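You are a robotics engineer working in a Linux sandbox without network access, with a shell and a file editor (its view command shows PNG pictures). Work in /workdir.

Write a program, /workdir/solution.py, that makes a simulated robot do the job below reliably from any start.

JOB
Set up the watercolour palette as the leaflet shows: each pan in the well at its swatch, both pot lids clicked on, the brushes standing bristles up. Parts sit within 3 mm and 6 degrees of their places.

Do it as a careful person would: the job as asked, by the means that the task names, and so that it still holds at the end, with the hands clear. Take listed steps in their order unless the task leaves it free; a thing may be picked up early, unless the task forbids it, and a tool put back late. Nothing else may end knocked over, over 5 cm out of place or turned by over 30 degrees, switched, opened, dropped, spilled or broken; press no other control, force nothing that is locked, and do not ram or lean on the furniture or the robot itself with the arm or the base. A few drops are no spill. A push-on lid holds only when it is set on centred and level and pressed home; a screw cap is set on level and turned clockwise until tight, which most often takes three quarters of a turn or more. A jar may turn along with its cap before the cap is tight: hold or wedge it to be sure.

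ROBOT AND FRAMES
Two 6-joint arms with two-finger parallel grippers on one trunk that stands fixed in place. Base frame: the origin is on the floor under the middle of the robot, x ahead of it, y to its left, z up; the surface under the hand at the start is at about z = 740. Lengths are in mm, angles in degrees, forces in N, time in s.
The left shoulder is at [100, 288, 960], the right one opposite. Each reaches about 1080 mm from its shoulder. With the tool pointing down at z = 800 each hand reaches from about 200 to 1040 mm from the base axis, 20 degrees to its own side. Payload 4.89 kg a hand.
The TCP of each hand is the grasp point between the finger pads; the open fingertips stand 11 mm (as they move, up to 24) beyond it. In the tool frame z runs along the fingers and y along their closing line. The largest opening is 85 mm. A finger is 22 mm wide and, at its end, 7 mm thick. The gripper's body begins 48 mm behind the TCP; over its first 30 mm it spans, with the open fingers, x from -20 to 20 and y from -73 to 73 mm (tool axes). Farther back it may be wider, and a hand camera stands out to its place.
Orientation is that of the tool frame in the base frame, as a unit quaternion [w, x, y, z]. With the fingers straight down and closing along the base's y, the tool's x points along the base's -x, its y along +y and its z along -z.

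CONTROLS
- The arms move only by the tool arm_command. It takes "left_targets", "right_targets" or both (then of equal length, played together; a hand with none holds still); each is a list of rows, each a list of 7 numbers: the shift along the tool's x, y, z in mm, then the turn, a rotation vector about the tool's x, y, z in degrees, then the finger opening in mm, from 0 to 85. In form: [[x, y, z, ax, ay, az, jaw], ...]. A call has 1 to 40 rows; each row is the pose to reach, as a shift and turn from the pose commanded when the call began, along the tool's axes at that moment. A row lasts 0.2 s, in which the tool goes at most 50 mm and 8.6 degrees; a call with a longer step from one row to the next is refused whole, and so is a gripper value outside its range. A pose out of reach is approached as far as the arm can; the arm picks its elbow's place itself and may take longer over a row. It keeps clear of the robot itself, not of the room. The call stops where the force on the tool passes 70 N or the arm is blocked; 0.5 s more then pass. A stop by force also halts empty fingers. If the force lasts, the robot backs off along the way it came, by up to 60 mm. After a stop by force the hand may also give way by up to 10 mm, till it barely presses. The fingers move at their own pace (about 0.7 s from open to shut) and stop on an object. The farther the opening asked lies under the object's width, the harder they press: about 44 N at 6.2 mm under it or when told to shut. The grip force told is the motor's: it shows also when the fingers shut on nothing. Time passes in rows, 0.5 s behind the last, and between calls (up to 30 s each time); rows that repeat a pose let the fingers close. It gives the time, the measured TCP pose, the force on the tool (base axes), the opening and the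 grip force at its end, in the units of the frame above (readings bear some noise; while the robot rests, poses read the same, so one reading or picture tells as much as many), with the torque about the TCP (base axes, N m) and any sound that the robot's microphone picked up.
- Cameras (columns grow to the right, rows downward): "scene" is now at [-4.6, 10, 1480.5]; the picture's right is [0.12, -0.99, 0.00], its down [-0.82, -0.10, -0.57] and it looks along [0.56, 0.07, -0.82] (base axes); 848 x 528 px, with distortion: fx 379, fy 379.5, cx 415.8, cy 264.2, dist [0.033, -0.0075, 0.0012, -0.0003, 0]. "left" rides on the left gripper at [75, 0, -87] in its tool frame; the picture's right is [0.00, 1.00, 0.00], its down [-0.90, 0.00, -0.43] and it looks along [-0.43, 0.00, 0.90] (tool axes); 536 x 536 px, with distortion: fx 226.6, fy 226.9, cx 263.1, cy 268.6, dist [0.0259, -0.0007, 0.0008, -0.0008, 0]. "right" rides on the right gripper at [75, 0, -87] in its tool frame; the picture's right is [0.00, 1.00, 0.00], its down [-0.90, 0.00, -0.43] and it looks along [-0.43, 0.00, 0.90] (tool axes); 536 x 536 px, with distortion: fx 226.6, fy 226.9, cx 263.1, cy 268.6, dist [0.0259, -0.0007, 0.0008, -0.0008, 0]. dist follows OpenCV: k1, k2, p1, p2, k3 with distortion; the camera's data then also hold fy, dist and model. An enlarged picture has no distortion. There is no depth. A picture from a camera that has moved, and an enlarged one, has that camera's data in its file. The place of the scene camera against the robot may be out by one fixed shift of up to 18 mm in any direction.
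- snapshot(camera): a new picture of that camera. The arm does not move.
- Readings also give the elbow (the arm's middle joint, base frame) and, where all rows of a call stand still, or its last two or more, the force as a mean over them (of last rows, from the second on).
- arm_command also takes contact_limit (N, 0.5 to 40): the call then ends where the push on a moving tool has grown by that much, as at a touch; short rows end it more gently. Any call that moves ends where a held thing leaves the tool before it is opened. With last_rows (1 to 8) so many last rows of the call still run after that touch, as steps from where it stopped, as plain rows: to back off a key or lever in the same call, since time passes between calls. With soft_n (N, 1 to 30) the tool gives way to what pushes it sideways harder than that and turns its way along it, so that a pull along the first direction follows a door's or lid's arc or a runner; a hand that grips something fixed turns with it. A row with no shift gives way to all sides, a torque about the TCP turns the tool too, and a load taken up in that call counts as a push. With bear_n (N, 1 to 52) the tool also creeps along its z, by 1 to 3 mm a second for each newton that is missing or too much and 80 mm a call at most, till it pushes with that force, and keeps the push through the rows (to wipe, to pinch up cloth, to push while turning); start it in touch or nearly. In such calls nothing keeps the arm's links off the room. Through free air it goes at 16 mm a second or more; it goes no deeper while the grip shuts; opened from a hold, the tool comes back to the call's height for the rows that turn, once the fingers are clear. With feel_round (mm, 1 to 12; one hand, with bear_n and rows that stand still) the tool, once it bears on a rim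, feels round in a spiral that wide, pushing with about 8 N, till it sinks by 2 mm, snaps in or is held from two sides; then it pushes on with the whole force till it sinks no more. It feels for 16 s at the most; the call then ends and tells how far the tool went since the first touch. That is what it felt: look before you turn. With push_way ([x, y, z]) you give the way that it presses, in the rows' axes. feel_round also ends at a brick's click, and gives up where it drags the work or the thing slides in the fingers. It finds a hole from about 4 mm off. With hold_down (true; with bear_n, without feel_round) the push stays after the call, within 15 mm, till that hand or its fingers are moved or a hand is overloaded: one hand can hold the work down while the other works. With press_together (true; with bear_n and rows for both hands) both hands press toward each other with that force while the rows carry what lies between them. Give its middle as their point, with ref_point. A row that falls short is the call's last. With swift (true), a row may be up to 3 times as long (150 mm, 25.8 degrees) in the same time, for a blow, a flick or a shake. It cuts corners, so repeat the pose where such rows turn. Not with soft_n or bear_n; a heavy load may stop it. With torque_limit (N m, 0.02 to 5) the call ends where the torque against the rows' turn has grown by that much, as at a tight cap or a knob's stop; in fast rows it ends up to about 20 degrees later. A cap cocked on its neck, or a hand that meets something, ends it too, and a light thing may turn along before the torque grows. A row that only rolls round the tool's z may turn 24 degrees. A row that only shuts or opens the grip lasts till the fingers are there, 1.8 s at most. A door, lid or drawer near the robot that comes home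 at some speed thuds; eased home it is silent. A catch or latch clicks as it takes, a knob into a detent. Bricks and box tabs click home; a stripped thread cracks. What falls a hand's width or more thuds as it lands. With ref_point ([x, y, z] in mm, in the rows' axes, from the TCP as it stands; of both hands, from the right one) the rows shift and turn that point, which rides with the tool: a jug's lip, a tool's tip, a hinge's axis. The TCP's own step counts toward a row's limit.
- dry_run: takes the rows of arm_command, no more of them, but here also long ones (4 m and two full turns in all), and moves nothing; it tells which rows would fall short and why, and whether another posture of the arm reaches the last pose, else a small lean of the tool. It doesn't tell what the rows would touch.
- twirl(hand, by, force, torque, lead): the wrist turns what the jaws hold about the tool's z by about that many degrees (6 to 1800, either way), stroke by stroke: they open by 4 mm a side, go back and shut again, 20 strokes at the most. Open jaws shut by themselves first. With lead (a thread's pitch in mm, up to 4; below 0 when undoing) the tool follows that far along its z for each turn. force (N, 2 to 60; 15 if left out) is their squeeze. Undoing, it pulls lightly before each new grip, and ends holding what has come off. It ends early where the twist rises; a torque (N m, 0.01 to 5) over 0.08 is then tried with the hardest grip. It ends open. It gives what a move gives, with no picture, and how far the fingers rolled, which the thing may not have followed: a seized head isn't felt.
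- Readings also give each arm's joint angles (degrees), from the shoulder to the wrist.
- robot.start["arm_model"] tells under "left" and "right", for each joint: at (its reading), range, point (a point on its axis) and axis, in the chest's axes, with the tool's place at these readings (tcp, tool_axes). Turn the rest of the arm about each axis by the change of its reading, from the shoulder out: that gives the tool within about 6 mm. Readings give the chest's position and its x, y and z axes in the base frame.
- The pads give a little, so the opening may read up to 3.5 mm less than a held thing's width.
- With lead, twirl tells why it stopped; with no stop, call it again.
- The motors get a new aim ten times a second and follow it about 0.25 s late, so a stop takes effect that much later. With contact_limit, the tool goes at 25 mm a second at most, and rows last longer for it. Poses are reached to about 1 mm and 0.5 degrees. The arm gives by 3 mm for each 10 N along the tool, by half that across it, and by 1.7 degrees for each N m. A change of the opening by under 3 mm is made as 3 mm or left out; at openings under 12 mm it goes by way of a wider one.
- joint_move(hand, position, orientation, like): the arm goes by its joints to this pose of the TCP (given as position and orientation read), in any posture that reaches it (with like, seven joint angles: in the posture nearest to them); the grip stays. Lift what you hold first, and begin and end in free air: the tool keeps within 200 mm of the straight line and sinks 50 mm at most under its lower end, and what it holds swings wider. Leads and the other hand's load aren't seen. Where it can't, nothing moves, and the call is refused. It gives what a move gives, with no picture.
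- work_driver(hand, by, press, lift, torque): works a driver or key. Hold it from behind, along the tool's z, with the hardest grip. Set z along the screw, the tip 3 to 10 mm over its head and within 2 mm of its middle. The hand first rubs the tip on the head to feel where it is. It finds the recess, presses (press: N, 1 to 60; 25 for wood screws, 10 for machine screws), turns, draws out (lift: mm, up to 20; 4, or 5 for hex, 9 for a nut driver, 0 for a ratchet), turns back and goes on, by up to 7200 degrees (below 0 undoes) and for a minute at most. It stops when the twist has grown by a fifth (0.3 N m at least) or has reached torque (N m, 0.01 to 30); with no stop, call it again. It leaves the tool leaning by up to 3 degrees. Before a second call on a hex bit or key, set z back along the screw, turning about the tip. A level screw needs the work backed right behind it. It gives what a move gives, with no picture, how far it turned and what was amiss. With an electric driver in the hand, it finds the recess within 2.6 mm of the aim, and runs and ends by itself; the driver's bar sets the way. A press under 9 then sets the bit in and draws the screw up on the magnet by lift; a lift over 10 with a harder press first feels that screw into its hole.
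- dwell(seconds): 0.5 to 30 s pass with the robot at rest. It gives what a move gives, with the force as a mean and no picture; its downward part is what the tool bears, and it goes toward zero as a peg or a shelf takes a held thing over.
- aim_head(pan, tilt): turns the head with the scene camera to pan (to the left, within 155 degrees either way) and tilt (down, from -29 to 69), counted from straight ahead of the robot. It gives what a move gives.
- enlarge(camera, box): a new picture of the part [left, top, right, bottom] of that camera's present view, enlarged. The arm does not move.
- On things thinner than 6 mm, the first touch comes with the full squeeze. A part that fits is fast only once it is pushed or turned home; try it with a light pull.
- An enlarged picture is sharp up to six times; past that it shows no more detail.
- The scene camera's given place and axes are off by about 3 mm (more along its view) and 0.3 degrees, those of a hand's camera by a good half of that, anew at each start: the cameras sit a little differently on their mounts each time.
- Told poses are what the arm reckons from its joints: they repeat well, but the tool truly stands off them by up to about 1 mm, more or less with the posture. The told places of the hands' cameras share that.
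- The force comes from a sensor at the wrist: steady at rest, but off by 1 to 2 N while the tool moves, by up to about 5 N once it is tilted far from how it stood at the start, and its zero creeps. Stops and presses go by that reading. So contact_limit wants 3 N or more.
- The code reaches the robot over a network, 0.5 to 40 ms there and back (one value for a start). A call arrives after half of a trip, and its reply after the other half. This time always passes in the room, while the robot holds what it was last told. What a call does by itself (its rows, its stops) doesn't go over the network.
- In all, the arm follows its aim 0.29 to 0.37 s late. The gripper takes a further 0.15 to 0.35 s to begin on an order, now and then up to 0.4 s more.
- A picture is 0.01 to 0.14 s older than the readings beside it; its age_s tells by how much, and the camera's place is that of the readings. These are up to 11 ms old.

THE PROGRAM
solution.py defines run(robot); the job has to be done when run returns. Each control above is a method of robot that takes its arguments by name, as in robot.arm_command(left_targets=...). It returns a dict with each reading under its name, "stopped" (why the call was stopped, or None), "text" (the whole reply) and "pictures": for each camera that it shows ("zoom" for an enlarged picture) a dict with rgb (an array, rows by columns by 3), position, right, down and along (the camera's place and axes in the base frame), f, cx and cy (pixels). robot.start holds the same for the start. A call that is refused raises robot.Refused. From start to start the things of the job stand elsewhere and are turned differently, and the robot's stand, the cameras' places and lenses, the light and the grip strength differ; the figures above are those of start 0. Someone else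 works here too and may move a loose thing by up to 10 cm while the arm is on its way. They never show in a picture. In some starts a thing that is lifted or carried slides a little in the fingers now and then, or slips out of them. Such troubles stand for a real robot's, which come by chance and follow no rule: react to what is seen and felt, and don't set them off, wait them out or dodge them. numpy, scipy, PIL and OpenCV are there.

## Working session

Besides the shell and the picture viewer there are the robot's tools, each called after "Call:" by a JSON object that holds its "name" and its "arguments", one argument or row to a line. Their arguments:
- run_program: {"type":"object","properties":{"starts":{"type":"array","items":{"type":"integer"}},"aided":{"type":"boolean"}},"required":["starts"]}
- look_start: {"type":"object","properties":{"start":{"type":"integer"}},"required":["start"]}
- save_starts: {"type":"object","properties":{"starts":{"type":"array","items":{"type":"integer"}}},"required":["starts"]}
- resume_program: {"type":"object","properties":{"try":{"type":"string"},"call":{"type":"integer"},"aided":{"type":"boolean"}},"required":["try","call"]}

Start 0 reads:
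clock: 0.0
left_position: [473.8, 405.3, 989.0]
left_orientation: [0.0, 0.0, 1.0, 0.0]
left_contact_force: [0.0, 0.0, 0.0]
left_moment: [0.0, 0.0, 0.0]
left_finger_gap: 85.1
left_finger_force: 0.1
left_joint angles: [-16.9, -9.7, 0.0, 121.8, 112.2, 90.0, -16.9]
left_elbow: [-6.1, 393.1, 1378.8]
right_position: [556.9, -65.4, 1042.8]
right_orientation: [0.0, 0.0, 1.0, 0.001]
right_contact_force: [0.0, 0.0, 0.0]
right_moment: [0.0, 0.0, 0.0]
right_finger_gap: 85.1
right_finger_force: 0.1
right_joint angles: [22.8, 15.4, 0.0, 87.1, 102.5, 89.9, 22.8]
right_elbow: [161.0, -370.0, 1370.0]
chest position: [0.1, 0.1, 959.8]
chest axes: [[1.0, -0.0002, 0.0], [0.0002, 1.0, 0.0], [0.0, 0.0, 1.0]]
head pan, tilt: [7.0, 55.3]
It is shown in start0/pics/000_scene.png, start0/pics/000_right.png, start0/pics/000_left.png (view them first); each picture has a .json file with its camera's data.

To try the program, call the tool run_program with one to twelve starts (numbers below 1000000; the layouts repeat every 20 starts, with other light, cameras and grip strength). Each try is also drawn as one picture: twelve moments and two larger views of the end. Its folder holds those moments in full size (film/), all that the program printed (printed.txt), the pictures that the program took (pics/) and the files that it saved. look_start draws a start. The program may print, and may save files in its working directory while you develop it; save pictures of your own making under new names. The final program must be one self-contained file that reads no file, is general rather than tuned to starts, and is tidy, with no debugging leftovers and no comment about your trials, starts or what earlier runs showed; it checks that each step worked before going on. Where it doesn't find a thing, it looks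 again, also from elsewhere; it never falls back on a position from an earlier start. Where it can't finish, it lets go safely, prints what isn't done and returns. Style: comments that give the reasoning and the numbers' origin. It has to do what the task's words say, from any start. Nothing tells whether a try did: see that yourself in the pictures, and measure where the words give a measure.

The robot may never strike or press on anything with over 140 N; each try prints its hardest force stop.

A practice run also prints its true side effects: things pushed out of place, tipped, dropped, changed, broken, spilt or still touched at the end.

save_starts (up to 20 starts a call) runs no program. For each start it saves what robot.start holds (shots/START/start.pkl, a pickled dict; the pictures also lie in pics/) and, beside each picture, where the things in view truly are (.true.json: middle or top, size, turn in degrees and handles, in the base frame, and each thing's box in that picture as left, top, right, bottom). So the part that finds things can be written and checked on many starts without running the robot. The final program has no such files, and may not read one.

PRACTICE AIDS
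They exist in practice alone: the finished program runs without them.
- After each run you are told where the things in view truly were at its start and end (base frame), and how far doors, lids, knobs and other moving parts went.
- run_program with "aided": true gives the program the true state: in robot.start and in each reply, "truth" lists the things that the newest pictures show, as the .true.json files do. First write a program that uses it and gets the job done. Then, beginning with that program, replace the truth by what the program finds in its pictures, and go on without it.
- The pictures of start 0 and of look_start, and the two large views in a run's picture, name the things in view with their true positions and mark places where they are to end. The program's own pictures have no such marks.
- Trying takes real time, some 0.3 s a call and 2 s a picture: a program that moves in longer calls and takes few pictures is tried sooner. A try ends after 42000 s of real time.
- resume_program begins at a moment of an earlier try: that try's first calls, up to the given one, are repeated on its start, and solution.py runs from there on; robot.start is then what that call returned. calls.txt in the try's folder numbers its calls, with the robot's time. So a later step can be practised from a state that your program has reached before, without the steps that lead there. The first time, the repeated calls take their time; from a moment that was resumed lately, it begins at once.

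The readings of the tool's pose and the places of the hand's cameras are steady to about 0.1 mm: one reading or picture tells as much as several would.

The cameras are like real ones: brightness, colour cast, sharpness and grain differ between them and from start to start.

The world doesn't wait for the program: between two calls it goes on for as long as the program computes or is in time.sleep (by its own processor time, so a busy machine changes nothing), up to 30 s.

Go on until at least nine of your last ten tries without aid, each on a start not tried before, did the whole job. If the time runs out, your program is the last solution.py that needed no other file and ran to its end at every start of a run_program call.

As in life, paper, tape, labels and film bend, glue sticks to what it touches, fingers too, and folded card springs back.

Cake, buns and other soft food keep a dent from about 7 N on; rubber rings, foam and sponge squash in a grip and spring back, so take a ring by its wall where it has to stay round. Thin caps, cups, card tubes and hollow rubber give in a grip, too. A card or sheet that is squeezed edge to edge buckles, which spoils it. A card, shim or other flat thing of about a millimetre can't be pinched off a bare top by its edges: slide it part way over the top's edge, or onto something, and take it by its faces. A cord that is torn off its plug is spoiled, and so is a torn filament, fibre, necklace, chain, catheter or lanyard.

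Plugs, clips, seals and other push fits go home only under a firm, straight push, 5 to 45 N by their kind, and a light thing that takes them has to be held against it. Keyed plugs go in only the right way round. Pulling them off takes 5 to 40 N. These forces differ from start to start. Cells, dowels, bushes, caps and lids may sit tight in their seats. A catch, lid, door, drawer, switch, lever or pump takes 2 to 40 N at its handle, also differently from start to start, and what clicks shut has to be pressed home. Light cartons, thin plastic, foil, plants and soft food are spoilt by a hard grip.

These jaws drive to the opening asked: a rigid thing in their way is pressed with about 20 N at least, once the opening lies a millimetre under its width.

```bash
cd /workdir; ls -laR . | head -50; cat start0/pics/*.json; nproc; free -g; python3 -c "import cv2, scipy, numpy; print(cv2.__version__, scipy.__version__, numpy.__version__)"; python3 --version
```

```text
.:
total 16
drwxr-xr-x  4 agent agent 4096 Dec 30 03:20 .
drwxr-xr-x 22 root  root  4096 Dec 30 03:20 ..
drwxr-xr-x  2 agent agent 4096 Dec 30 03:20 pics
drwxr-xr-x  3 agent agent 4096 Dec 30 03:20 start0

./pics:
total 8
drwxr-xr-x 2 agent agent 4096 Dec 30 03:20 .
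drwxr-xr-x 4 agent agent 4096 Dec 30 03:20 ..

./start0:
total 12
drwxr-xr-x 3 agent agent 4096 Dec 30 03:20 .
drwxr-xr-x 4 agent agent 4096 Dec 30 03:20 ..
drwxr-xr-x 2 agent agent 4096 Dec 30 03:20 pics

./start0/pics:
total 1580
drwxr-xr-x 2 agent agent   4096 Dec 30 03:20 .
drwxr-xr-x 3 agent agent   4096 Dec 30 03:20 ..
-rw-r--r-- 1 agent agent    272 Jan  1  1970 000_left.json
-rw-r--r-- 1 agent agent 463443 Jan  1  1970 000_left.png
-rw-r--r-- 1 agent agent    272 Jan  1  1970 000_right.json
-rw-r--r-- 1 agent agent 476316 Jan  1  1970 000_right.png
-rw-r--r-- 1 agent agent    272 Jan  1  1970 000_scene.json
-rw-r--r-- 1 agent agent 650688 Jan  1  1970 000_scene.png
{"position": [398.8, 404.9, 1076.1], "right": [0.0016, 1.0, -0.001], "down": [0.9023, -0.001, 0.4312], "along": [0.4312, -0.0016, -0.9023], "f": 226.6, "cx": 263.1, "cy": 268.6, "fy": 226.9, "dist": [0.0259, -0.0007, 0.0008, -0.0008, 0], "model": "radial", "age_s": 0.032}{"position": [482.0, -65.9, 1130.8], "right": [0.0018, 1.0, 0.0012], "down": [0.9027, -0.0021, 0.4304], "along": [0.4304, 0.0003, -0.9027], "f": 226.6, "cx": 263.1, "cy": 268.6, "fy": 226.9, "dist": [0.0259, -0.0007, 0.0008, -0.0008, 0], "model": "radial", "age_s": 0.022}{"position": [-4.6, 10.0, 1480.5], "right": [0.1215, -0.9926, 0.0], "down": [-0.8162, -0.0999, -0.5691], "along": [0.5649, 0.0691, -0.8223], "f": 379.0, "cx": 415.8, "cy": 264.2, "fy": 379.5, "dist": [0.033, -0.0075, 0.0012, -0.0003, 0], "model": "radial", "age_s": 0.048}2
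               total        used        free      shared  buff/cache   available
Mem:               3           0           3           0           0           3
Swap:              0           0           0
4.12.0 1.16.1 2.3.5
Python 3.13.15
```

View /workdir/start0/pics/000_scene.png

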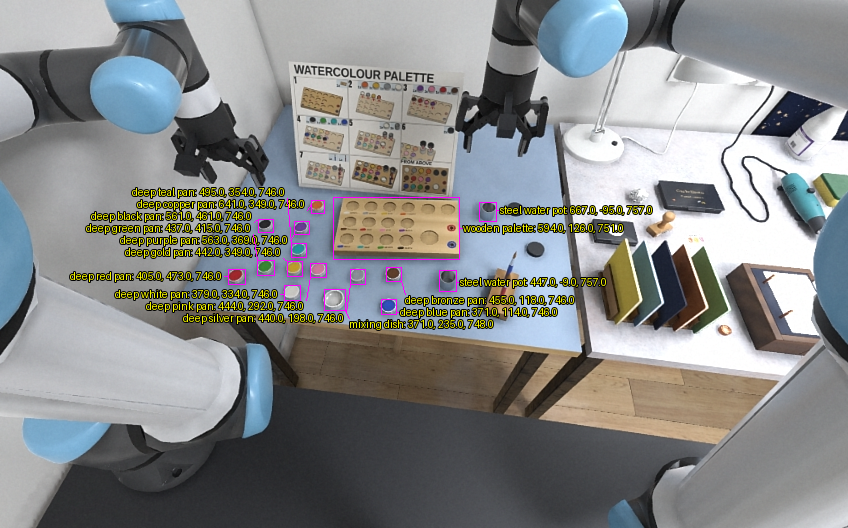

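View /workdir/start0/pics/000_right.png

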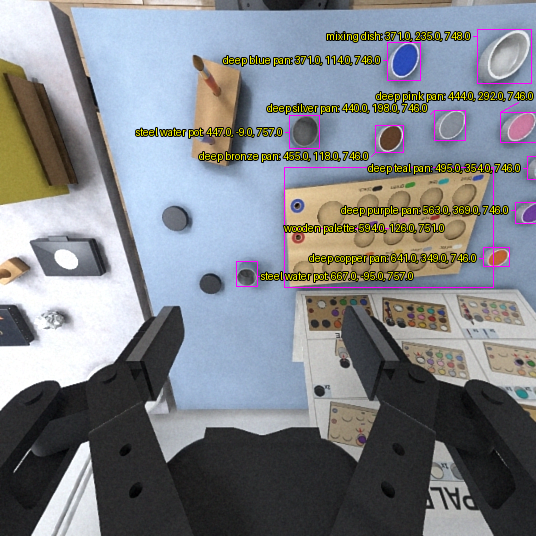

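View /workdir/start0/pics/000_left.png

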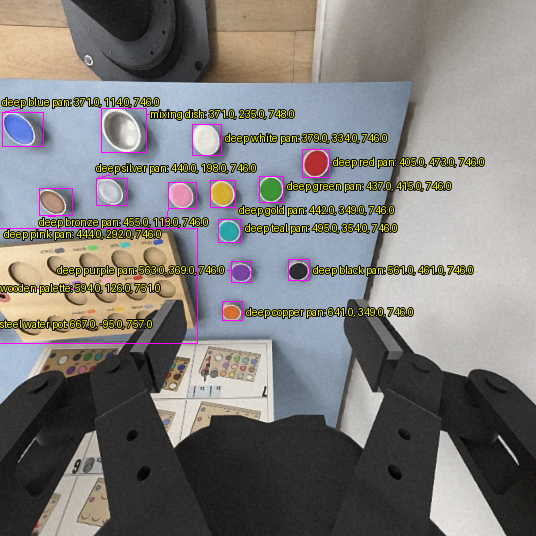

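Call:
{"name": "save_starts", "arguments": {
  "starts": [0,1,2,3,4,5,6,7,8,9,10,11,12,13,14,15,16,17,18,19]
}}

```text
shots/0: start.pkl, pics/000_scene.true.json, pics/000_right.true.json, pics/000_left.true.json
shots/1: start.pkl, pics/000_scene.true.json, pics/000_right.true.json, pics/000_left.true.json
shots/2: start.pkl, pics/000_scene.true.json, pics/000_right.true.json, pics/000_left.true.json
shots/3: start.pkl, pics/000_scene.true.json, pics/000_right.true.json, pics/000_left.true.json
shots/4: start.pkl, pics/000_scene.true.json, pics/000_right.true.json, pics/000_left.true.json
shots/5: start.pkl, pics/000_scene.true.json, pics/000_right.true.json, pics/000_left.true.json
shots/6: start.pkl, pics/000_scene.true.json, pics/000_right.true.json, pics/000_left.true.json
shots/7: start.pkl, pics/000_scene.true.json, pics/000_right.true.json, pics/000_left.true.json
shots/8: start.pkl, pics/000_scene.true.json, pics/000_right.true.json, pics/000_left.true.json
shots/9: start.pkl, pics/000_scene.true.json, pics/000_right.true.json, pics/000_left.true.json
shots/10: start.pkl, pics/000_scene.true.json, pics/000_right.true.json, pics/000_left.true.json
shots/11: start.pkl, pics/000_scene.true.json, pics/000_right.true.json, pics/000_left.true.json
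shots/12: start.pkl, pics/000_scene.true.json, pics/000_right.true.json, pics/000_left.true.json
shots/13: start.pkl, pics/000_scene.true.json, pics/000_right.true.json, pics/000_left.true.json
shots/14: start.pkl, pics/000_scene.true.json, pics/000_right.true.json, pics/000_left.true.json
shots/15: start.pkl, pics/000_scene.true.json, pics/000_right.true.json, pics/000_left.true.json
shots/16: start.pkl, pics/000_scene.true.json, pics/000_right.true.json, pics/000_left.true.json
shots/17: start.pkl, pics/000_scene.true.json, pics/000_right.true.json, pics/000_left.true.json
shots/18: start.pkl, pics/000_scene.true.json, pics/000_right.true.json, pics/000_left.true.json
shots/19: start.pkl, pics/000_scene.true.json, pics/000_right.true.json, pics/000_left.true.json
```

```bash
cd /workdir; ls shots/0/pics; cat shots/0/pics/000_scene.true.json; echo; cat shots/0/pics/000_right.true.json; echo; python3 -c "
import pickle
s=pickle.load(open('shots/0/start.pkl','rb'))
for k,v in s.items():
    if k!='pictures': print(k,':',v)
print({k:list(v) for k,v in s['pictures'].items()})
"
```

```text
000_left.json
000_left.png
000_left.true.json
000_right.json
000_right.png
000_right.true.json
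000_scene.json
000_scene.png
000_scene.true.json
{"time_s": 0.0, "things": [{"name": "wooden palette", "centre": [594.0, 126.0, 751.0], "size": [300.0, 172.0, 22.0], "yaw": -85.0, "tilt": 0, "foot_top_z": [740.0, 762.0], "box": [333, 197, 459, 259]}, {"name": "deep white pan", "centre": [379.0, 334.0, 746.0], "size": [33.0, 33.0, 12.0], "yaw": 24.0, "tilt": 0, "foot_top_z": [740.0, 752.0], "box": [284, 285, 300, 300]}, {"name": "deep silver pan", "centre": [440.0, 198.0, 746.0], "size": [33.0, 33.0, 12.0], "yaw": -91.0, "tilt": 0, "foot_top_z": [740.0, 752.0], "box": [350, 269, 365, 284]}, {"name": "deep gold pan", "centre": [442.0, 349.0, 746.0], "size": [33.0, 33.0, 12.0], "yaw": -179.0, "tilt": 0, "foot_top_z": [740.0, 752.0], "box": [287, 261, 302, 276]}, {"name": "deep copper pan", "centre": [641.0, 349.0, 746.0], "size": [33.0, 33.0, 12.0], "yaw": -64.0, "tilt": 0, "foot_top_z": [740.0, 752.0], "box": [311, 200, 324, 213]}, {"name": "deep bronze pan", "centre": [455.0, 118.0, 746.0], "size": [33.0, 33.0, 12.0], "yaw": -148.0, "tilt": 0, "foot_top_z": [740.0, 752.0], "box": [386, 267, 401, 281]}, {"name": "deep red pan", "centre": [405.0, 473.0, 746.0], "size": [33.0, 33.0, 12.0], "yaw": 173.0, "tilt": 0, "foot_top_z": [740.0, 752.0], "box": [228, 269, 245, 284]}, {"name": "deep pink pan", "centre": [444.0, 292.0, 746.0], "size": [33.0, 33.0, 12.0], "yaw": -66.0, "tilt": 0, "foot_top_z": [740.0, 752.0], "box": [310, 263, 326, 277]}, {"name": "deep purple pan", "centre": [563.0, 369.0, 746.0], "size": [33.0, 33.0, 12.0], "yaw": 27.0, "tilt": 0, "foot_top_z": [740.0, 752.0], "box": [294, 221, 309, 234]}, {"name": "deep blue pan", "centre": [371.0, 114.0, 746.0], "size": [33.0, 33.0, 12.0], "yaw": -92.0, "tilt": 0, "foot_top_z": [740.0, 752.0], "box": [381, 299, 396, 314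]}, {"name": "deep teal pan", "centre": [495.0, 354.0, 746.0], "size": [33.0, 33.0, 12.0], "yaw": -78.0, "tilt": 0, "foot_top_z": [740.0, 752.0], "box": [291, 243, 306, 257]}, {"name": "deep green pan", "centre": [437.0, 415.0, 746.0], "size": [33.0, 33.0, 12.0], "yaw": 167.0, "tilt": 0, "foot_top_z": [740.0, 752.0], "box": [257, 260, 274, 275]}, {"name": "deep black pan", "centre": [561.0, 461.0, 746.0], "size": [33.0, 33.0, 12.0], "yaw": -6.0, "tilt": 0, "foot_top_z": [740.0, 752.0], "box": [258, 219, 273, 232]}, {"name": "steel water pot", "centre": [667.0, -95.0, 757.0], "size": [36.0, 36.0, 34.0], "yaw": -68.0, "tilt": 0, "foot_top_z": [740.0, 774.0], "box": [479, 202, 496, 221]}, {"name": "steel water pot", "centre": [447.0, -9.0, 757.0], "size": [36.0, 36.0, 34.0], "yaw": -67.0, "tilt": 0, "foot_top_z": [740.0, 774.0], "box": [439, 270, 456, 291]}, {"name": "mixing dish", "centre": [371.0, 235.0, 748.0], "size": [44.0, 44.0, 16.0], "yaw": 149.0, "tilt": 0, "foot_top_z": [740.0, 756.0], "box": [324, 289, 345, 310]}]}
{"time_s": 0.0, "things": [{"name": "wooden palette", "centre": [594.0, 126.0, 751.0], "size": [300.0, 172.0, 22.0], "yaw": -85.0, "tilt": 0, "foot_top_z": [740.0, 762.0], "box": [284, 167, 493, 287]}, {"name": "deep white pan", "centre": [379.0, 334.0, 746.0], "size": [33.0, 33.0, 12.0], "yaw": 24.0, "tilt": 0, "foot_top_z": [740.0, 752.0]}, {"name": "deep silver pan", "centre": [440.0, 198.0, 746.0], "size": [33.0, 33.0, 12.0], "yaw": -91.0, "tilt": 0, "foot_top_z": [740.0, 752.0], "box": [434, 110, 465, 140]}, {"name": "deep gold pan", "centre": [442.0, 349.0, 746.0], "size": [33.0, 33.0, 12.0], "yaw": -179.0, "tilt": 0, "foot_top_z": [740.0, 752.0]}, {"name": "deep copper pan", "centre": [641.0, 349.0, 746.0], "size": [33.0, 33.0, 12.0], "yaw": -64.0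, "tilt": 0, "foot_top_z": [740.0, 752.0], "box": [483, 247, 509, 266]}, {"name": "deep bronze pan", "centre": [455.0, 118.0, 746.0], "size": [33.0, 33.0, 12.0], "yaw": -148.0, "tilt": 0, "foot_top_z": [740.0, 752.0], "box": [375, 125, 403, 152]}, {"name": "deep red pan", "centre": [405.0, 473.0, 746.0], "size": [33.0, 33.0, 12.0], "yaw": 173.0, "tilt": 0, "foot_top_z": [740.0, 752.0]}, {"name": "deep pink pan", "centre": [444.0, 292.0, 746.0], "size": [33.0, 33.0, 12.0], "yaw": -66.0, "tilt": 0, "foot_top_z": [740.0, 752.0], "box": [500, 112, 536, 142]}, {"name": "deep purple pan", "centre": [563.0, 369.0, 746.0], "size": [33.0, 33.0, 12.0], "yaw": 27.0, "tilt": 0, "foot_top_z": [740.0, 752.0], "box": [515, 202, 538, 223]}, {"name": "deep blue pan", "centre": [371.0, 114.0, 746.0], "size": [33.0, 33.0, 12.0], "yaw": -92.0, "tilt": 0, "foot_top_z": [740.0, 752.0], "box": [387, 42, 420, 80]}, {"name": "deep teal pan", "centre": [495.0, 354.0, 746.0], "size": [33.0, 33.0, 12.0], "yaw": -78.0, "tilt": 0, "foot_top_z": [740.0, 752.0], "box": [527, 156, 538, 179]}, {"name": "deep green pan", "centre": [437.0, 415.0, 746.0], "size": [33.0, 33.0, 12.0], "yaw": 167.0, "tilt": 0, "foot_top_z": [740.0, 752.0]}, {"name": "deep black pan", "centre": [561.0, 461.0, 746.0], "size": [33.0, 33.0, 12.0], "yaw": -6.0, "tilt": 0, "foot_top_z": [740.0, 752.0]}, {"name": "steel water pot", "centre": [667.0, -95.0, 757.0], "size": [36.0, 36.0, 34.0], "yaw": -68.0, "tilt": 0, "foot_top_z": [740.0, 774.0], "box": [236, 261, 257, 286]}, {"name": "steel water pot", "centre": [447.0, -9.0, 757.0], "size": [36.0, 36.0, 34.0], "yaw": -67.0, "tilt": 0, "foot_top_z": [740.0, 774.0], "box": [289, 115, 319, 148]}, {"name": "mixing dish", "centre": [371.0, 235.0, 748.0], "size": [44.0, 44.0, 16.0], "yaw":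 149.0, "tilt": 0, "foot_top_z": [740.0, 756.0], "box": [477, 29, 531, 83]}]}
stopped : None
text : clock: 0.0
left_position: [473.8, 405.3, 989.0]
left_orientation: [0.0, 0.0, 1.0, 0.0]
left_contact_force: [0.0, 0.0, 0.0]
left_moment: [0.0, 0.0, 0.0]
left_finger_gap: 85.1
left_finger_force: 0.1
left_joint angles: [-16.9, -9.7, 0.0, 121.8, 112.2, 90.0, -16.9]
left_elbow: [-6.1, 393.1, 1378.8]
right_position: [556.9, -65.4, 1042.8]
right_orientation: [0.0, 0.0, 1.0, 0.001]
right_contact_force: [0.0, 0.0, 0.0]
right_moment: [0.0, 0.0, 0.0]
right_finger_gap: 85.1
right_finger_force: 0.1
right_joint angles: [22.8, 15.4, 0.0, 87.1, 102.5, 89.9, 22.8]
right_elbow: [161.0, -370.0, 1370.0]
chest position: [0.1, 0.1, 959.8]
chest axes: [[1.0, -0.0002, 0.0], [0.0002, 1.0, 0.0], [0.0, 0.0, 1.0]]
head pan, tilt: [7.0, 55.3]
clock : 0.0
left_position : [473.8, 405.3, 989.0]
left_orientation : [0.0, 0.0, 1.0, 0.0]
left_contact_force : [0.0, 0.0, 0.0]
left_moment : [0.0, 0.0, 0.0]
left_finger_gap : 85.1
left_finger_force : 0.1
left_joint angles : [-16.9, -9.7, 0.0, 121.8, 112.2, 90.0, -16.9]
left_elbow : [-6.1, 393.1, 1378.8]
right_position : [556.9, -65.4, 1042.8]
right_orientation : [0.0, 0.0, 1.0, 0.001]
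right_contact_force : [0.0, 0.0, 0.0]
right_moment : [0.0, 0.0, 0.0]
right_finger_gap : 85.1
right_finger_force : 0.1
right_joint angles : [22.8, 15.4, 0.0, 87.1, 102.5, 89.9, 22.8]
right_elbow : [161.0, -370.0, 1370.0]
chest position : [0.1, 0.1, 959.8]
chest axes : [[1.0, -0.0002, 0.0], [0.0002, 1.0, 0.0], [0.0, 0.0, 1.0]]
head pan, tilt : [7.0, 55.3]
arm_model : {'left': {'at': [-16.87, -9.69, 0.0, 121.84, 112.18, 89.98, -16.89], 'range': [[-170.0, 170.0], [-95.0, 112.0], [0.0, 0.0], [2.0, 164.0], [-66.0, 273.0], [-170.0, 170.0], [-175.0, 175.0]], 'point': [[60.0, 420.0, 0.0], [100.1, 287.9, 0.0], [100.1, 287.9, 0.0], [-6.4, 392.5, 418.9], [341.0, 497.9, 271.1], [377.9, 376.4, 271.1], [473.7, 405.4, 171.2]], 'axis': [[0.0, 0.0, -1.0], [-0.2903, 0.957, 0.0], [0.0, 0.0, 0.0], [-0.2903, 0.957, 0.0], [0.2903, -0.957, 0.0], [0.957, 0.2903, 0.0004], [-0.0005, 0.0003, 1.0]], 'slides': [False, False, False, False, False, False, False], 'tcp': [473.7, 405.4, 29.1], 'tool_axes': [[-1.0, 0.0004, -0.0005], [0.0004, 1.0, -0.0003], [0.0005, -0.0003, -1.0]]}, 'right': {'at': [22.79, 15.37, 0.0, 87.13, 102.53, 89.88, 22.83], 'range': [[-170.0, 170.0], [-95.0, 112.0], [0.0, 0.0], [2.0, 164.0], [-66.0, 273.0], [-170.0, 170.0], [-175.0, 175.0]], 'point': [[60.0, -420.0, 0.0], [6.5, -292.8, 0.0], [6.5, -292.8, 0.0], [161.2, -369.9, 409.8], [514.0, -221.6, 324.9], [464.8, -104.6, 324.9], [556.9, -65.6, 225.0]], 'axis': [[0.0, 0.0, 1.0], [-0.3874, 0.9219, 0.0], [0.0, 0.0, 0.0], [-0.3874, 0.9219, 0.0], [0.3874, -0.9219, 0.0], [-0.9219, -0.3874, -0.0004], [-0.0004, 0.0021, -1.0]], 'slides': [False, False, False, False, False, False, False], 'tcp': [556.9, -65.3, 82.9], 'tool_axes': [[-1.0, 0.0006, 0.0004], [0.0006, 1.0, 0.0021], [-0.0004, 0.0021, -1.0]]}}
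{'scene': ['position', 'right', 'down', 'along', 'f', 'cx', 'cy', 'fy', 'dist', 'model', 'age_s', 'rgb'], 'right': ['position', 'right', 'down', 'along', 'f', 'cx', 'cy', 'fy', 'dist', 'model', 'age_s', 'rgb'], 'left': ['position', 'right', 'down', 'along', 'f', 'cx', 'cy', 'fy', 'dist', 'model', 'age_s', 'rgb']}
```

Call:
{"name": "look_start", "arguments": {
  "start": 1
}}

```text
clock: 0.0
left_position: [499.4, 410.8, 990.0]
left_orientation: [0.0, 0.0, 1.0, 0.0]
left_contact_force: [0.0, 0.0, 0.0]
left_moment: [0.0, 0.0, 0.0]
left_finger_gap: 85.2
left_finger_force: 0.1
left_joint angles: [-16.6, -5.8, 0.0, 118.4, 112.6, 90.0, -16.5]
left_elbow: [21.1, 400.9, 1382.9]
right_position: [560.5, -26.7, 1022.9]
right_orientation: [0.001, 0.0, 1.0, 0.0]
right_contact_force: [0.0, 0.0, 0.0]
right_moment: [0.0, 0.0, 0.0]
right_finger_gap: 85.2
right_finger_force: 0.1
right_joint angles: [26.0, 19.4, 0.0, 84.7, 104.3, 90.0, 26.0]
right_elbow: [184.1, -352.1, 1361.0]
chest position: [0.0, 0.0, 960.0]
chest axes: [[1.0, 0.0, 0.0], [0.0, 1.0, 0.0], [0.0, 0.0, 1.0]]
head pan, tilt: [6.9, 47.3]
pictures: runs/002_start1/pics/000_scene.png, runs/002_start1/pics/000_right.png, runs/002_start1/pics/000_left.png
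```

```bash
cd /workdir; mkdir -p v; python3 -c "
from PIL import Image
import numpy as np
for g in range(2):
    W=Image.new('RGB',(4*500,3*400))
    for i in range(10):
        s=g*10+i
        im=Image.open(f'shots/{s}/pics/000_scene.png').crop((180,40,680,440))
        W.paste(im,((i%4)*500,(i//4)*400))
    W.save(f'v/all{g}.png')
im=Image.open('shots/0/pics/000_scene.png').crop((200,50,600,340)).resize((1600,1160),Image.LANCZOS); im.save('v/s0.png')
"
```

```text
(no output)
```

View /workdir/v/s0.png

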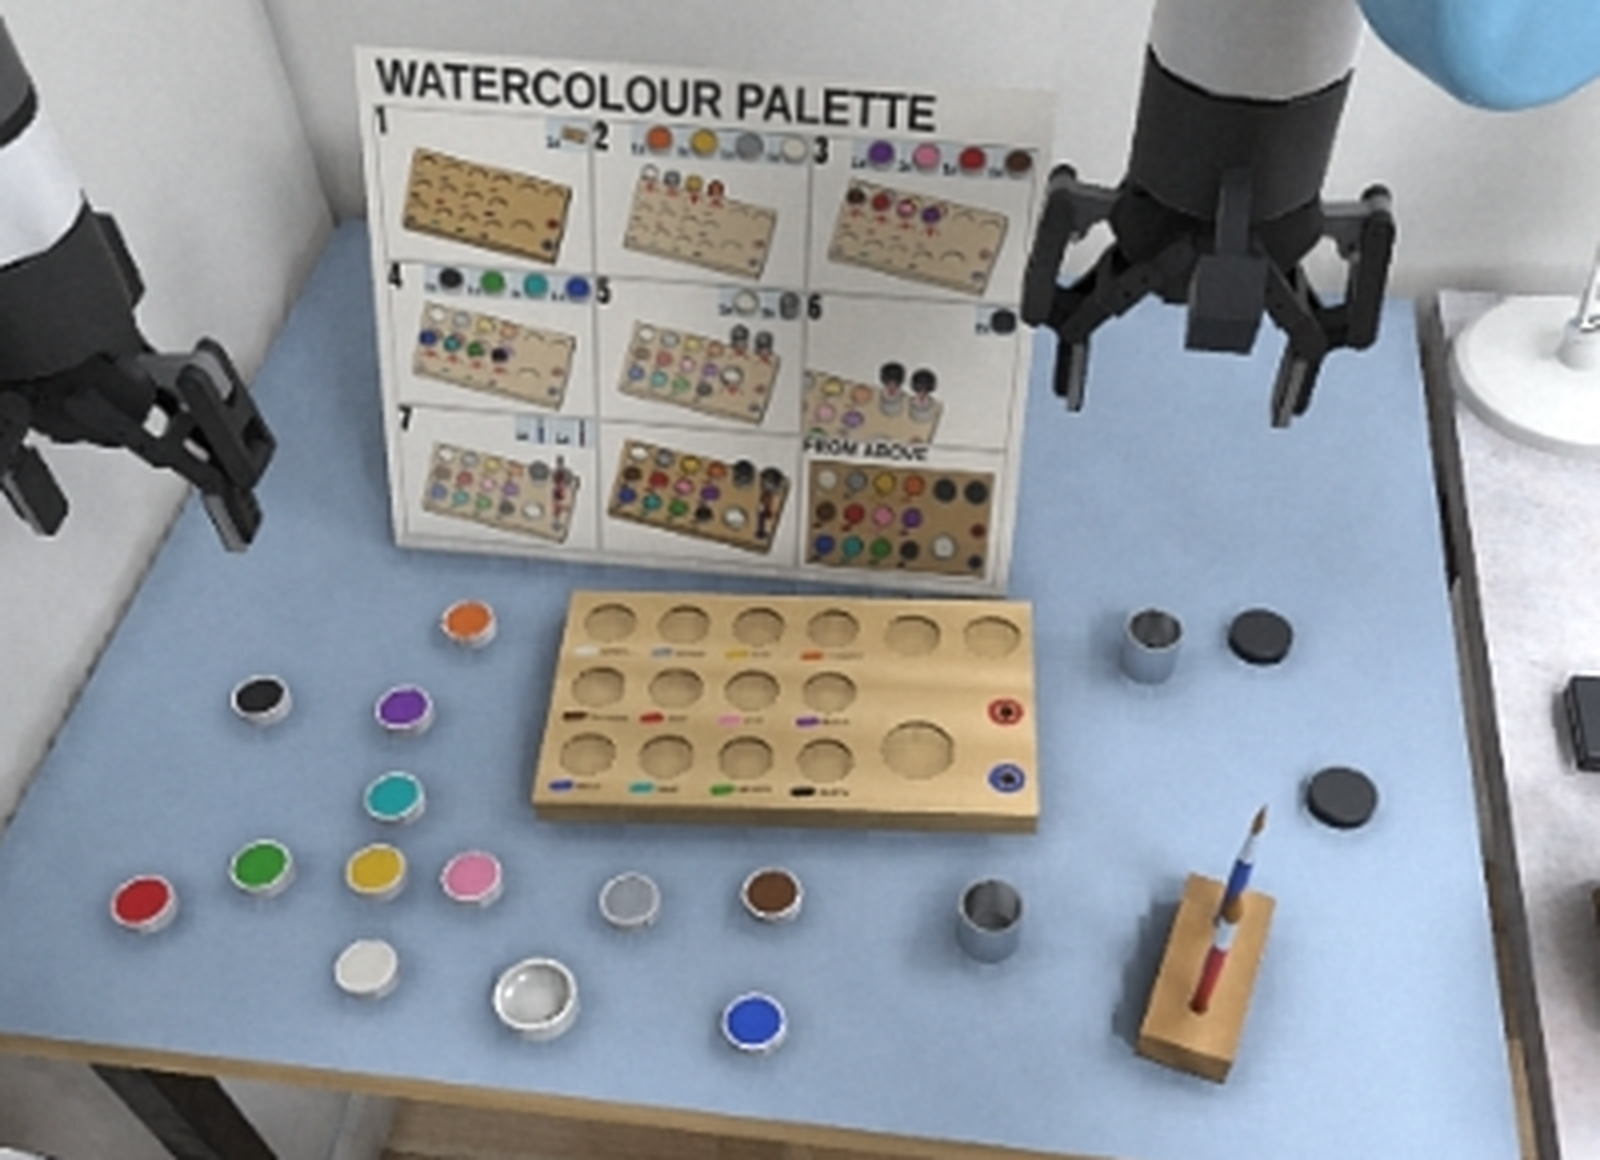

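View /workdir/v/all0.png

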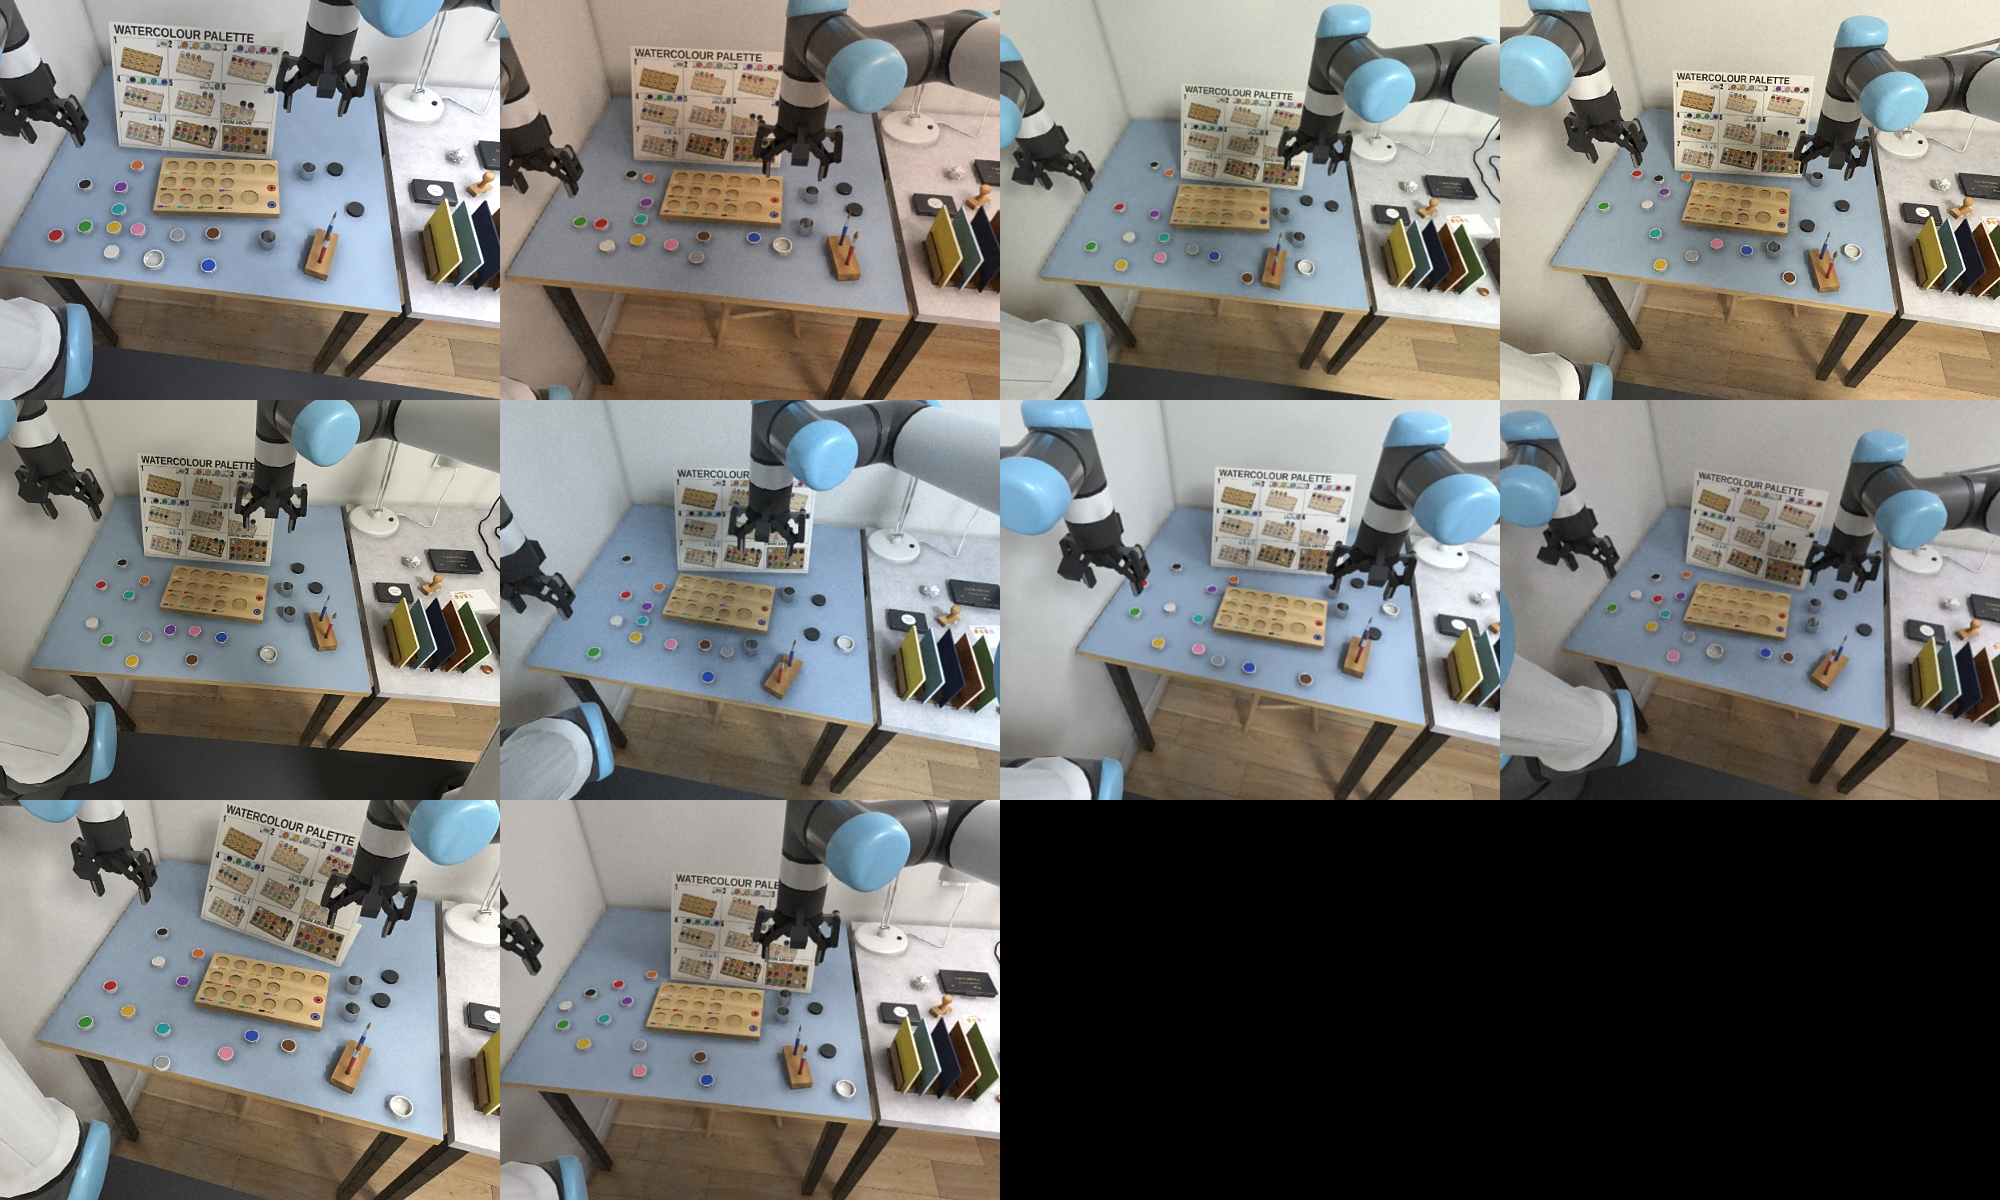

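View /workdir/v/all1.png

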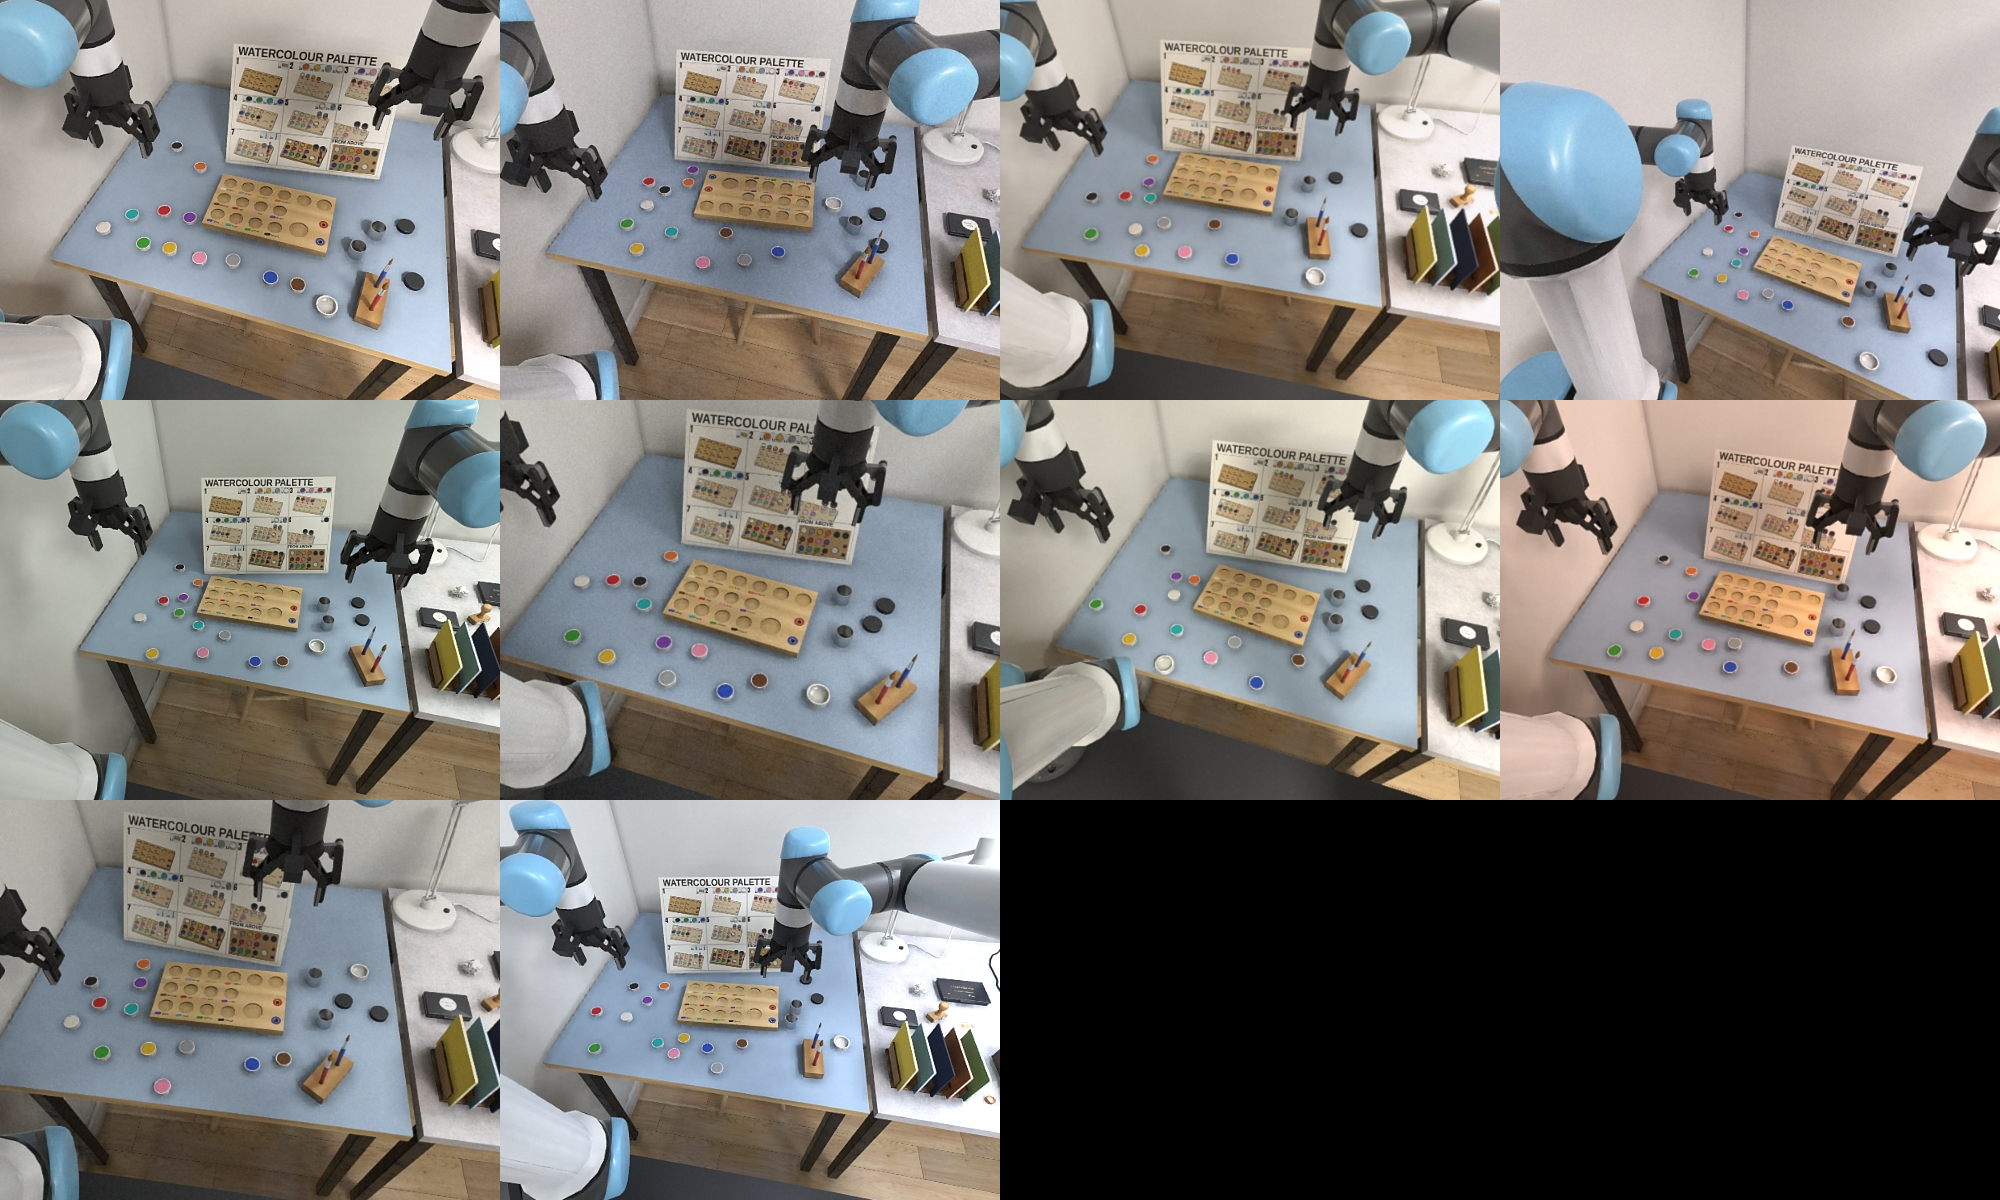

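```bash
cd /workdir; python3 -c "
import json,pickle,numpy as np
from collections import defaultdict
D=defaultdict(list)
for s in range(20):
    st=pickle.load(open(f'shots/{s}/start.pkl','rb'))
    th={}
    for c in ['scene','left','right']:
        for t in json.load(open(f'shots/{s}/pics/000_{c}.true.json'))['things']:
            th[(t['name'],tuple(t['centre']))]=t
    p=[t for t in th.values() if 'palette' in t['name']][0]
    print(s,len(th),p['centre'],p['yaw'],p['foot_top_z'],st['left_position'],st['right_position'],st['head pan, tilt'],st['chest position'], st['pictures']['scene']['position'], st['pictures']['scene']['f'], st['pictures']['left']['f'],st['pictures']['right']['f'])
    for t in th.values(): D[t['name']].append(t['centre'])
for k,v in D.items():
    v=np.array(v); print(k,len(v),v.min(0),v.max(0))
"
cat > solution.py <<'EOF'
import numpy as np
from PIL import Image
def run(robot):
    s = robot.start
    print(s.keys())
    print(s.get('truth'))
    r = robot.enlarge(camera='scene', box=[280, 55, 470, 200])
    print(r['text'])
    print({k: v for k, v in r['pictures']['zoom'].items() if k != 'rgb'}, r['pictures']['zoom']['rgb'].shape)
    for box in ([290,75,380,140],[375,75,465,145],[290,125,380,195],[375,130,465,200],[325,185,470,270],[470,235,540,325],[470,190,555,265]):
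        r = robot.enlarge(camera='scene', box=box)
        print({k: v for k, v in r['pictures']['zoom'].items() if k != 'rgb'}, r['pictures']['zoom']['rgb'].shape)
    r = robot.arm_command(right_targets=[[0,0,10,0,0,0,85]])
    print(r['text']); print(r.keys(), r['pictures'].keys())
    r = robot.snapshot(camera='right')
    print(r['text']); print(r.keys(), r['pictures'].keys())
    r = robot.enlarge(camera='right', box=[150, 20, 330, 200])
    print({k: v for k, v in r['pictures']['zoom'].items() if k != 'rgb'}, r['pictures']['zoom']['rgb'].shape)
    r = robot.dry_run(right_targets=[[0,400,200,0,0,0,85],[0,600,200,0,0,0,85]])
    print(r)
EOF
```

```text
0 16 [594.0, 126.0, 751.0] -85.0 [740.0, 762.0] [473.8, 405.3, 989.0] [556.9, -65.4, 1042.8] [7.0, 55.3] [0.1, 0.1, 959.8] [  -4.6   10.  1480.5] 379.0 226.6 226.6
1 16 [760.0, 131.0, 751.0] -89.0 [740.0, 762.0] [499.4, 410.8, 990.0] [560.5, -26.7, 1022.9] [6.9, 47.3] [0.0, 0.0, 960.0] [   5.    11.  1492.6] 411.9 226.6 226.6
2 16 [664.0, 122.0, 751.0] -87.0 [740.0, 762.0] [469.2, 435.5, 996.4] [551.5, -99.0, 1029.5] [6.8, 50.9] [-0.1, -0.1, 959.9] [9.000e-01 1.050e+01 1.487e+03] 312.0 226.6 226.6
3 16 [690.0, 123.0, 751.0] -90.0 [740.0, 762.0] [511.6, 349.1, 1045.1] [598.5, -84.6, 993.0] [8.9, 50.1] [0.0, -0.0, 960.1] [1.3000e+00 1.3700e+01 1.4882e+03] 339.7 226.6 226.6
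4 16 [601.0, 126.0, 751.0] -94.0 [740.0, 762.0] [524.3, 395.8, 1069.5] [560.5, -11.7, 1036.0] [4.8, 55.2] [-0.1, 0.2, 960.0] [  -4.1    6.9 1480.6] 317.4 226.6 226.6
5 16 [665.0, 177.0, 751.0] -91.0 [740.0, 762.0] [349.9, 437.6, 1012.1] [557.7, 51.5, 1047.8] [10.5, 51.0] [-0.1, -0.1, 960.1] [  -0.    16.  1486.8] 341.2 226.6 226.6
6 16 [708.0, 99.0, 751.0] -89.0 [740.0, 762.0] [426.1, 364.3, 1053.0] [554.2, -82.9, 1026.7] [14.5, 47.9] [0.2, -0.0, 960.3] [   2.    22.7 1491.6] 358.7 226.6 226.6
7 16 [634.0, 184.0, 751.0] -87.0 [740.0, 762.0] [440.3, 474.3, 1006.4] [557.7, -54.7, 990.5] [15.5, 50.9] [-0.0, 0.0, 960.0] [  -1.7   23.3 1486.9] 322.9 226.6 226.6
8 16 [641.0, 118.0, 751.0] -89.0 [740.0, 762.0] [566.9, 392.9, 1022.1] [599.7, -48.6, 1017.0] [15.3, 53.4] [-0.0, 0.0, 960.1] [  -4.5   22.4 1483.3] 396.6 226.6 226.6
9 16 [695.0, 170.0, 751.0] -90.0 [740.0, 762.0] [447.8, 448.0, 1089.1] [559.9, -28.9, 1063.5] [6.9, 49.2] [-0.0, 0.1, 960.1] [   2.8   10.7 1489.5] 364.7 226.6 226.6
10 16 [590.0, 123.0, 751.0] -90.0 [740.0, 762.0] [422.5, 368.4, 1045.8] [552.8, -89.7, 1089.4] [16.4, 52.9] [-0.0, -0.2, 960.0] [  -4.3   24.  1484. ] 378.1 226.6 226.6
11 16 [759.0, 177.0, 751.0] 95.0 [740.0, 762.0] [411.3, 431.4, 1039.4] [560.5, -9.0, 1031.4] [14.3, 47.3] [0.0, 0.1, 960.0] [   2.8   22.7 1492.6] 401.3 226.6 226.6
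12 16 [667.0, 176.0, 751.0] -91.0 [740.0, 762.0] [477.6, 436.1, 999.0] [643.5, -41.3, 990.9] [10.6, 53.1] [-0.1, 0.0, 959.9] [  -2.5   15.6 1483.7] 356.6 226.6 226.6
13 16 [740.0, 173.0, 751.0] -90.0 [740.0, 762.0] [568.5, 440.7, 981.8] [587.1, -99.9, 1043.6] [27.5, 39.0] [0.1, 0.1, 960.0] [   2.3   46.1 1506.5] 325.4 226.6 226.6
14 16 [744.0, 145.0, 751.0] -90.0 [740.0, 762.0] [501.3, 376.8, 1089.0] [546.2, -125.7, 1059.8] [12.3, 48.5] [-0.1, 0.1, 959.9] [   2.2   19.3 1490.7] 339.7 226.6 226.6
15 16 [577.0, 179.0, 751.0] -93.0 [740.0, 762.0] [418.2, 493.4, 1051.4] [559.0, 40.0, 1052.7] [17.0, 53.1] [-0.1, 0.1, 960.0] [  -4.8   24.8 1483.7] 432.8 226.6 226.6
16 16 [536.0, 122.0, 751.0] -96.0 [740.0, 762.0] [367.2, 423.6, 1067.2] [558.0, -48.9, 1032.4] [16.8, 55.7] [0.0, -0.0, 960.2] [  -7.9   23.6 1479.9] 340.6 226.6 226.6
17 16 [643.0, 103.0, 751.0] -94.0 [740.0, 762.0] [436.5, 412.5, 1062.4] [558.9, -44.6, 1051.8] [13.2, 51.1] [0.1, -0.1, 959.9] [-9.0000e-01  1.9900e+01  1.4867e+03] 368.6 226.6 226.6
18 16 [599.0, 116.0, 751.0] -90.0 [740.0, 762.0] [399.1, 394.4, 1005.1] [560.3, -7.6, 1077.1] [7.5, 54.5] [0.1, -0.1, 959.9] [  -3.7   10.9 1481.5] 398.1 226.6 226.6
19 16 [658.0, 158.0, 751.0] -86.0 [740.0, 762.0] [493.8, 420.1, 1022.2] [560.7, 7.5, 988.4] [9.8, 51.1] [-0.2, 0.1, 960.1] [1.0000e-01 1.4800e+01 1.4867e+03] 317.3 226.6 226.6
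wooden palette 20 [536.  99. 751.] [760. 184. 751.]
deep white pan 20 [379. 334. 746.] [671. 568. 746.]
deep silver pan 20 [360. 123. 746.] [599. 324. 746.]
deep gold pan 20 [336. 250. 746.] [594. 465. 746.]
deep copper pan 20 [568. 243. 746.] [836. 405. 746.]
deep bronze pan 20 [369. -41. 746.] [625. 225. 746.]
deep red pan 20 [405. 380. 746.] [798. 562. 746.]
deep pink pan 20 [344. 156. 746.] [588. 313. 746.]
deep purple pan 20 [436. 238. 746.] [834. 423. 746.]
deep blue pan 20 [312.  24. 746.] [632. 192. 746.]
deep teal pan 20 [396. 275. 746.] [660. 451. 746.]
deep green pan 20 [396. 345. 746.] [655. 562. 746.]
deep black pan 20 [548. 394. 746.] [888. 523. 746.]
steel water pot 40 [ 447. -133.  757.] [908.  62. 757.]
mixing dish 20 [ 295. -230.  748.] [816. 289. 748.]
```

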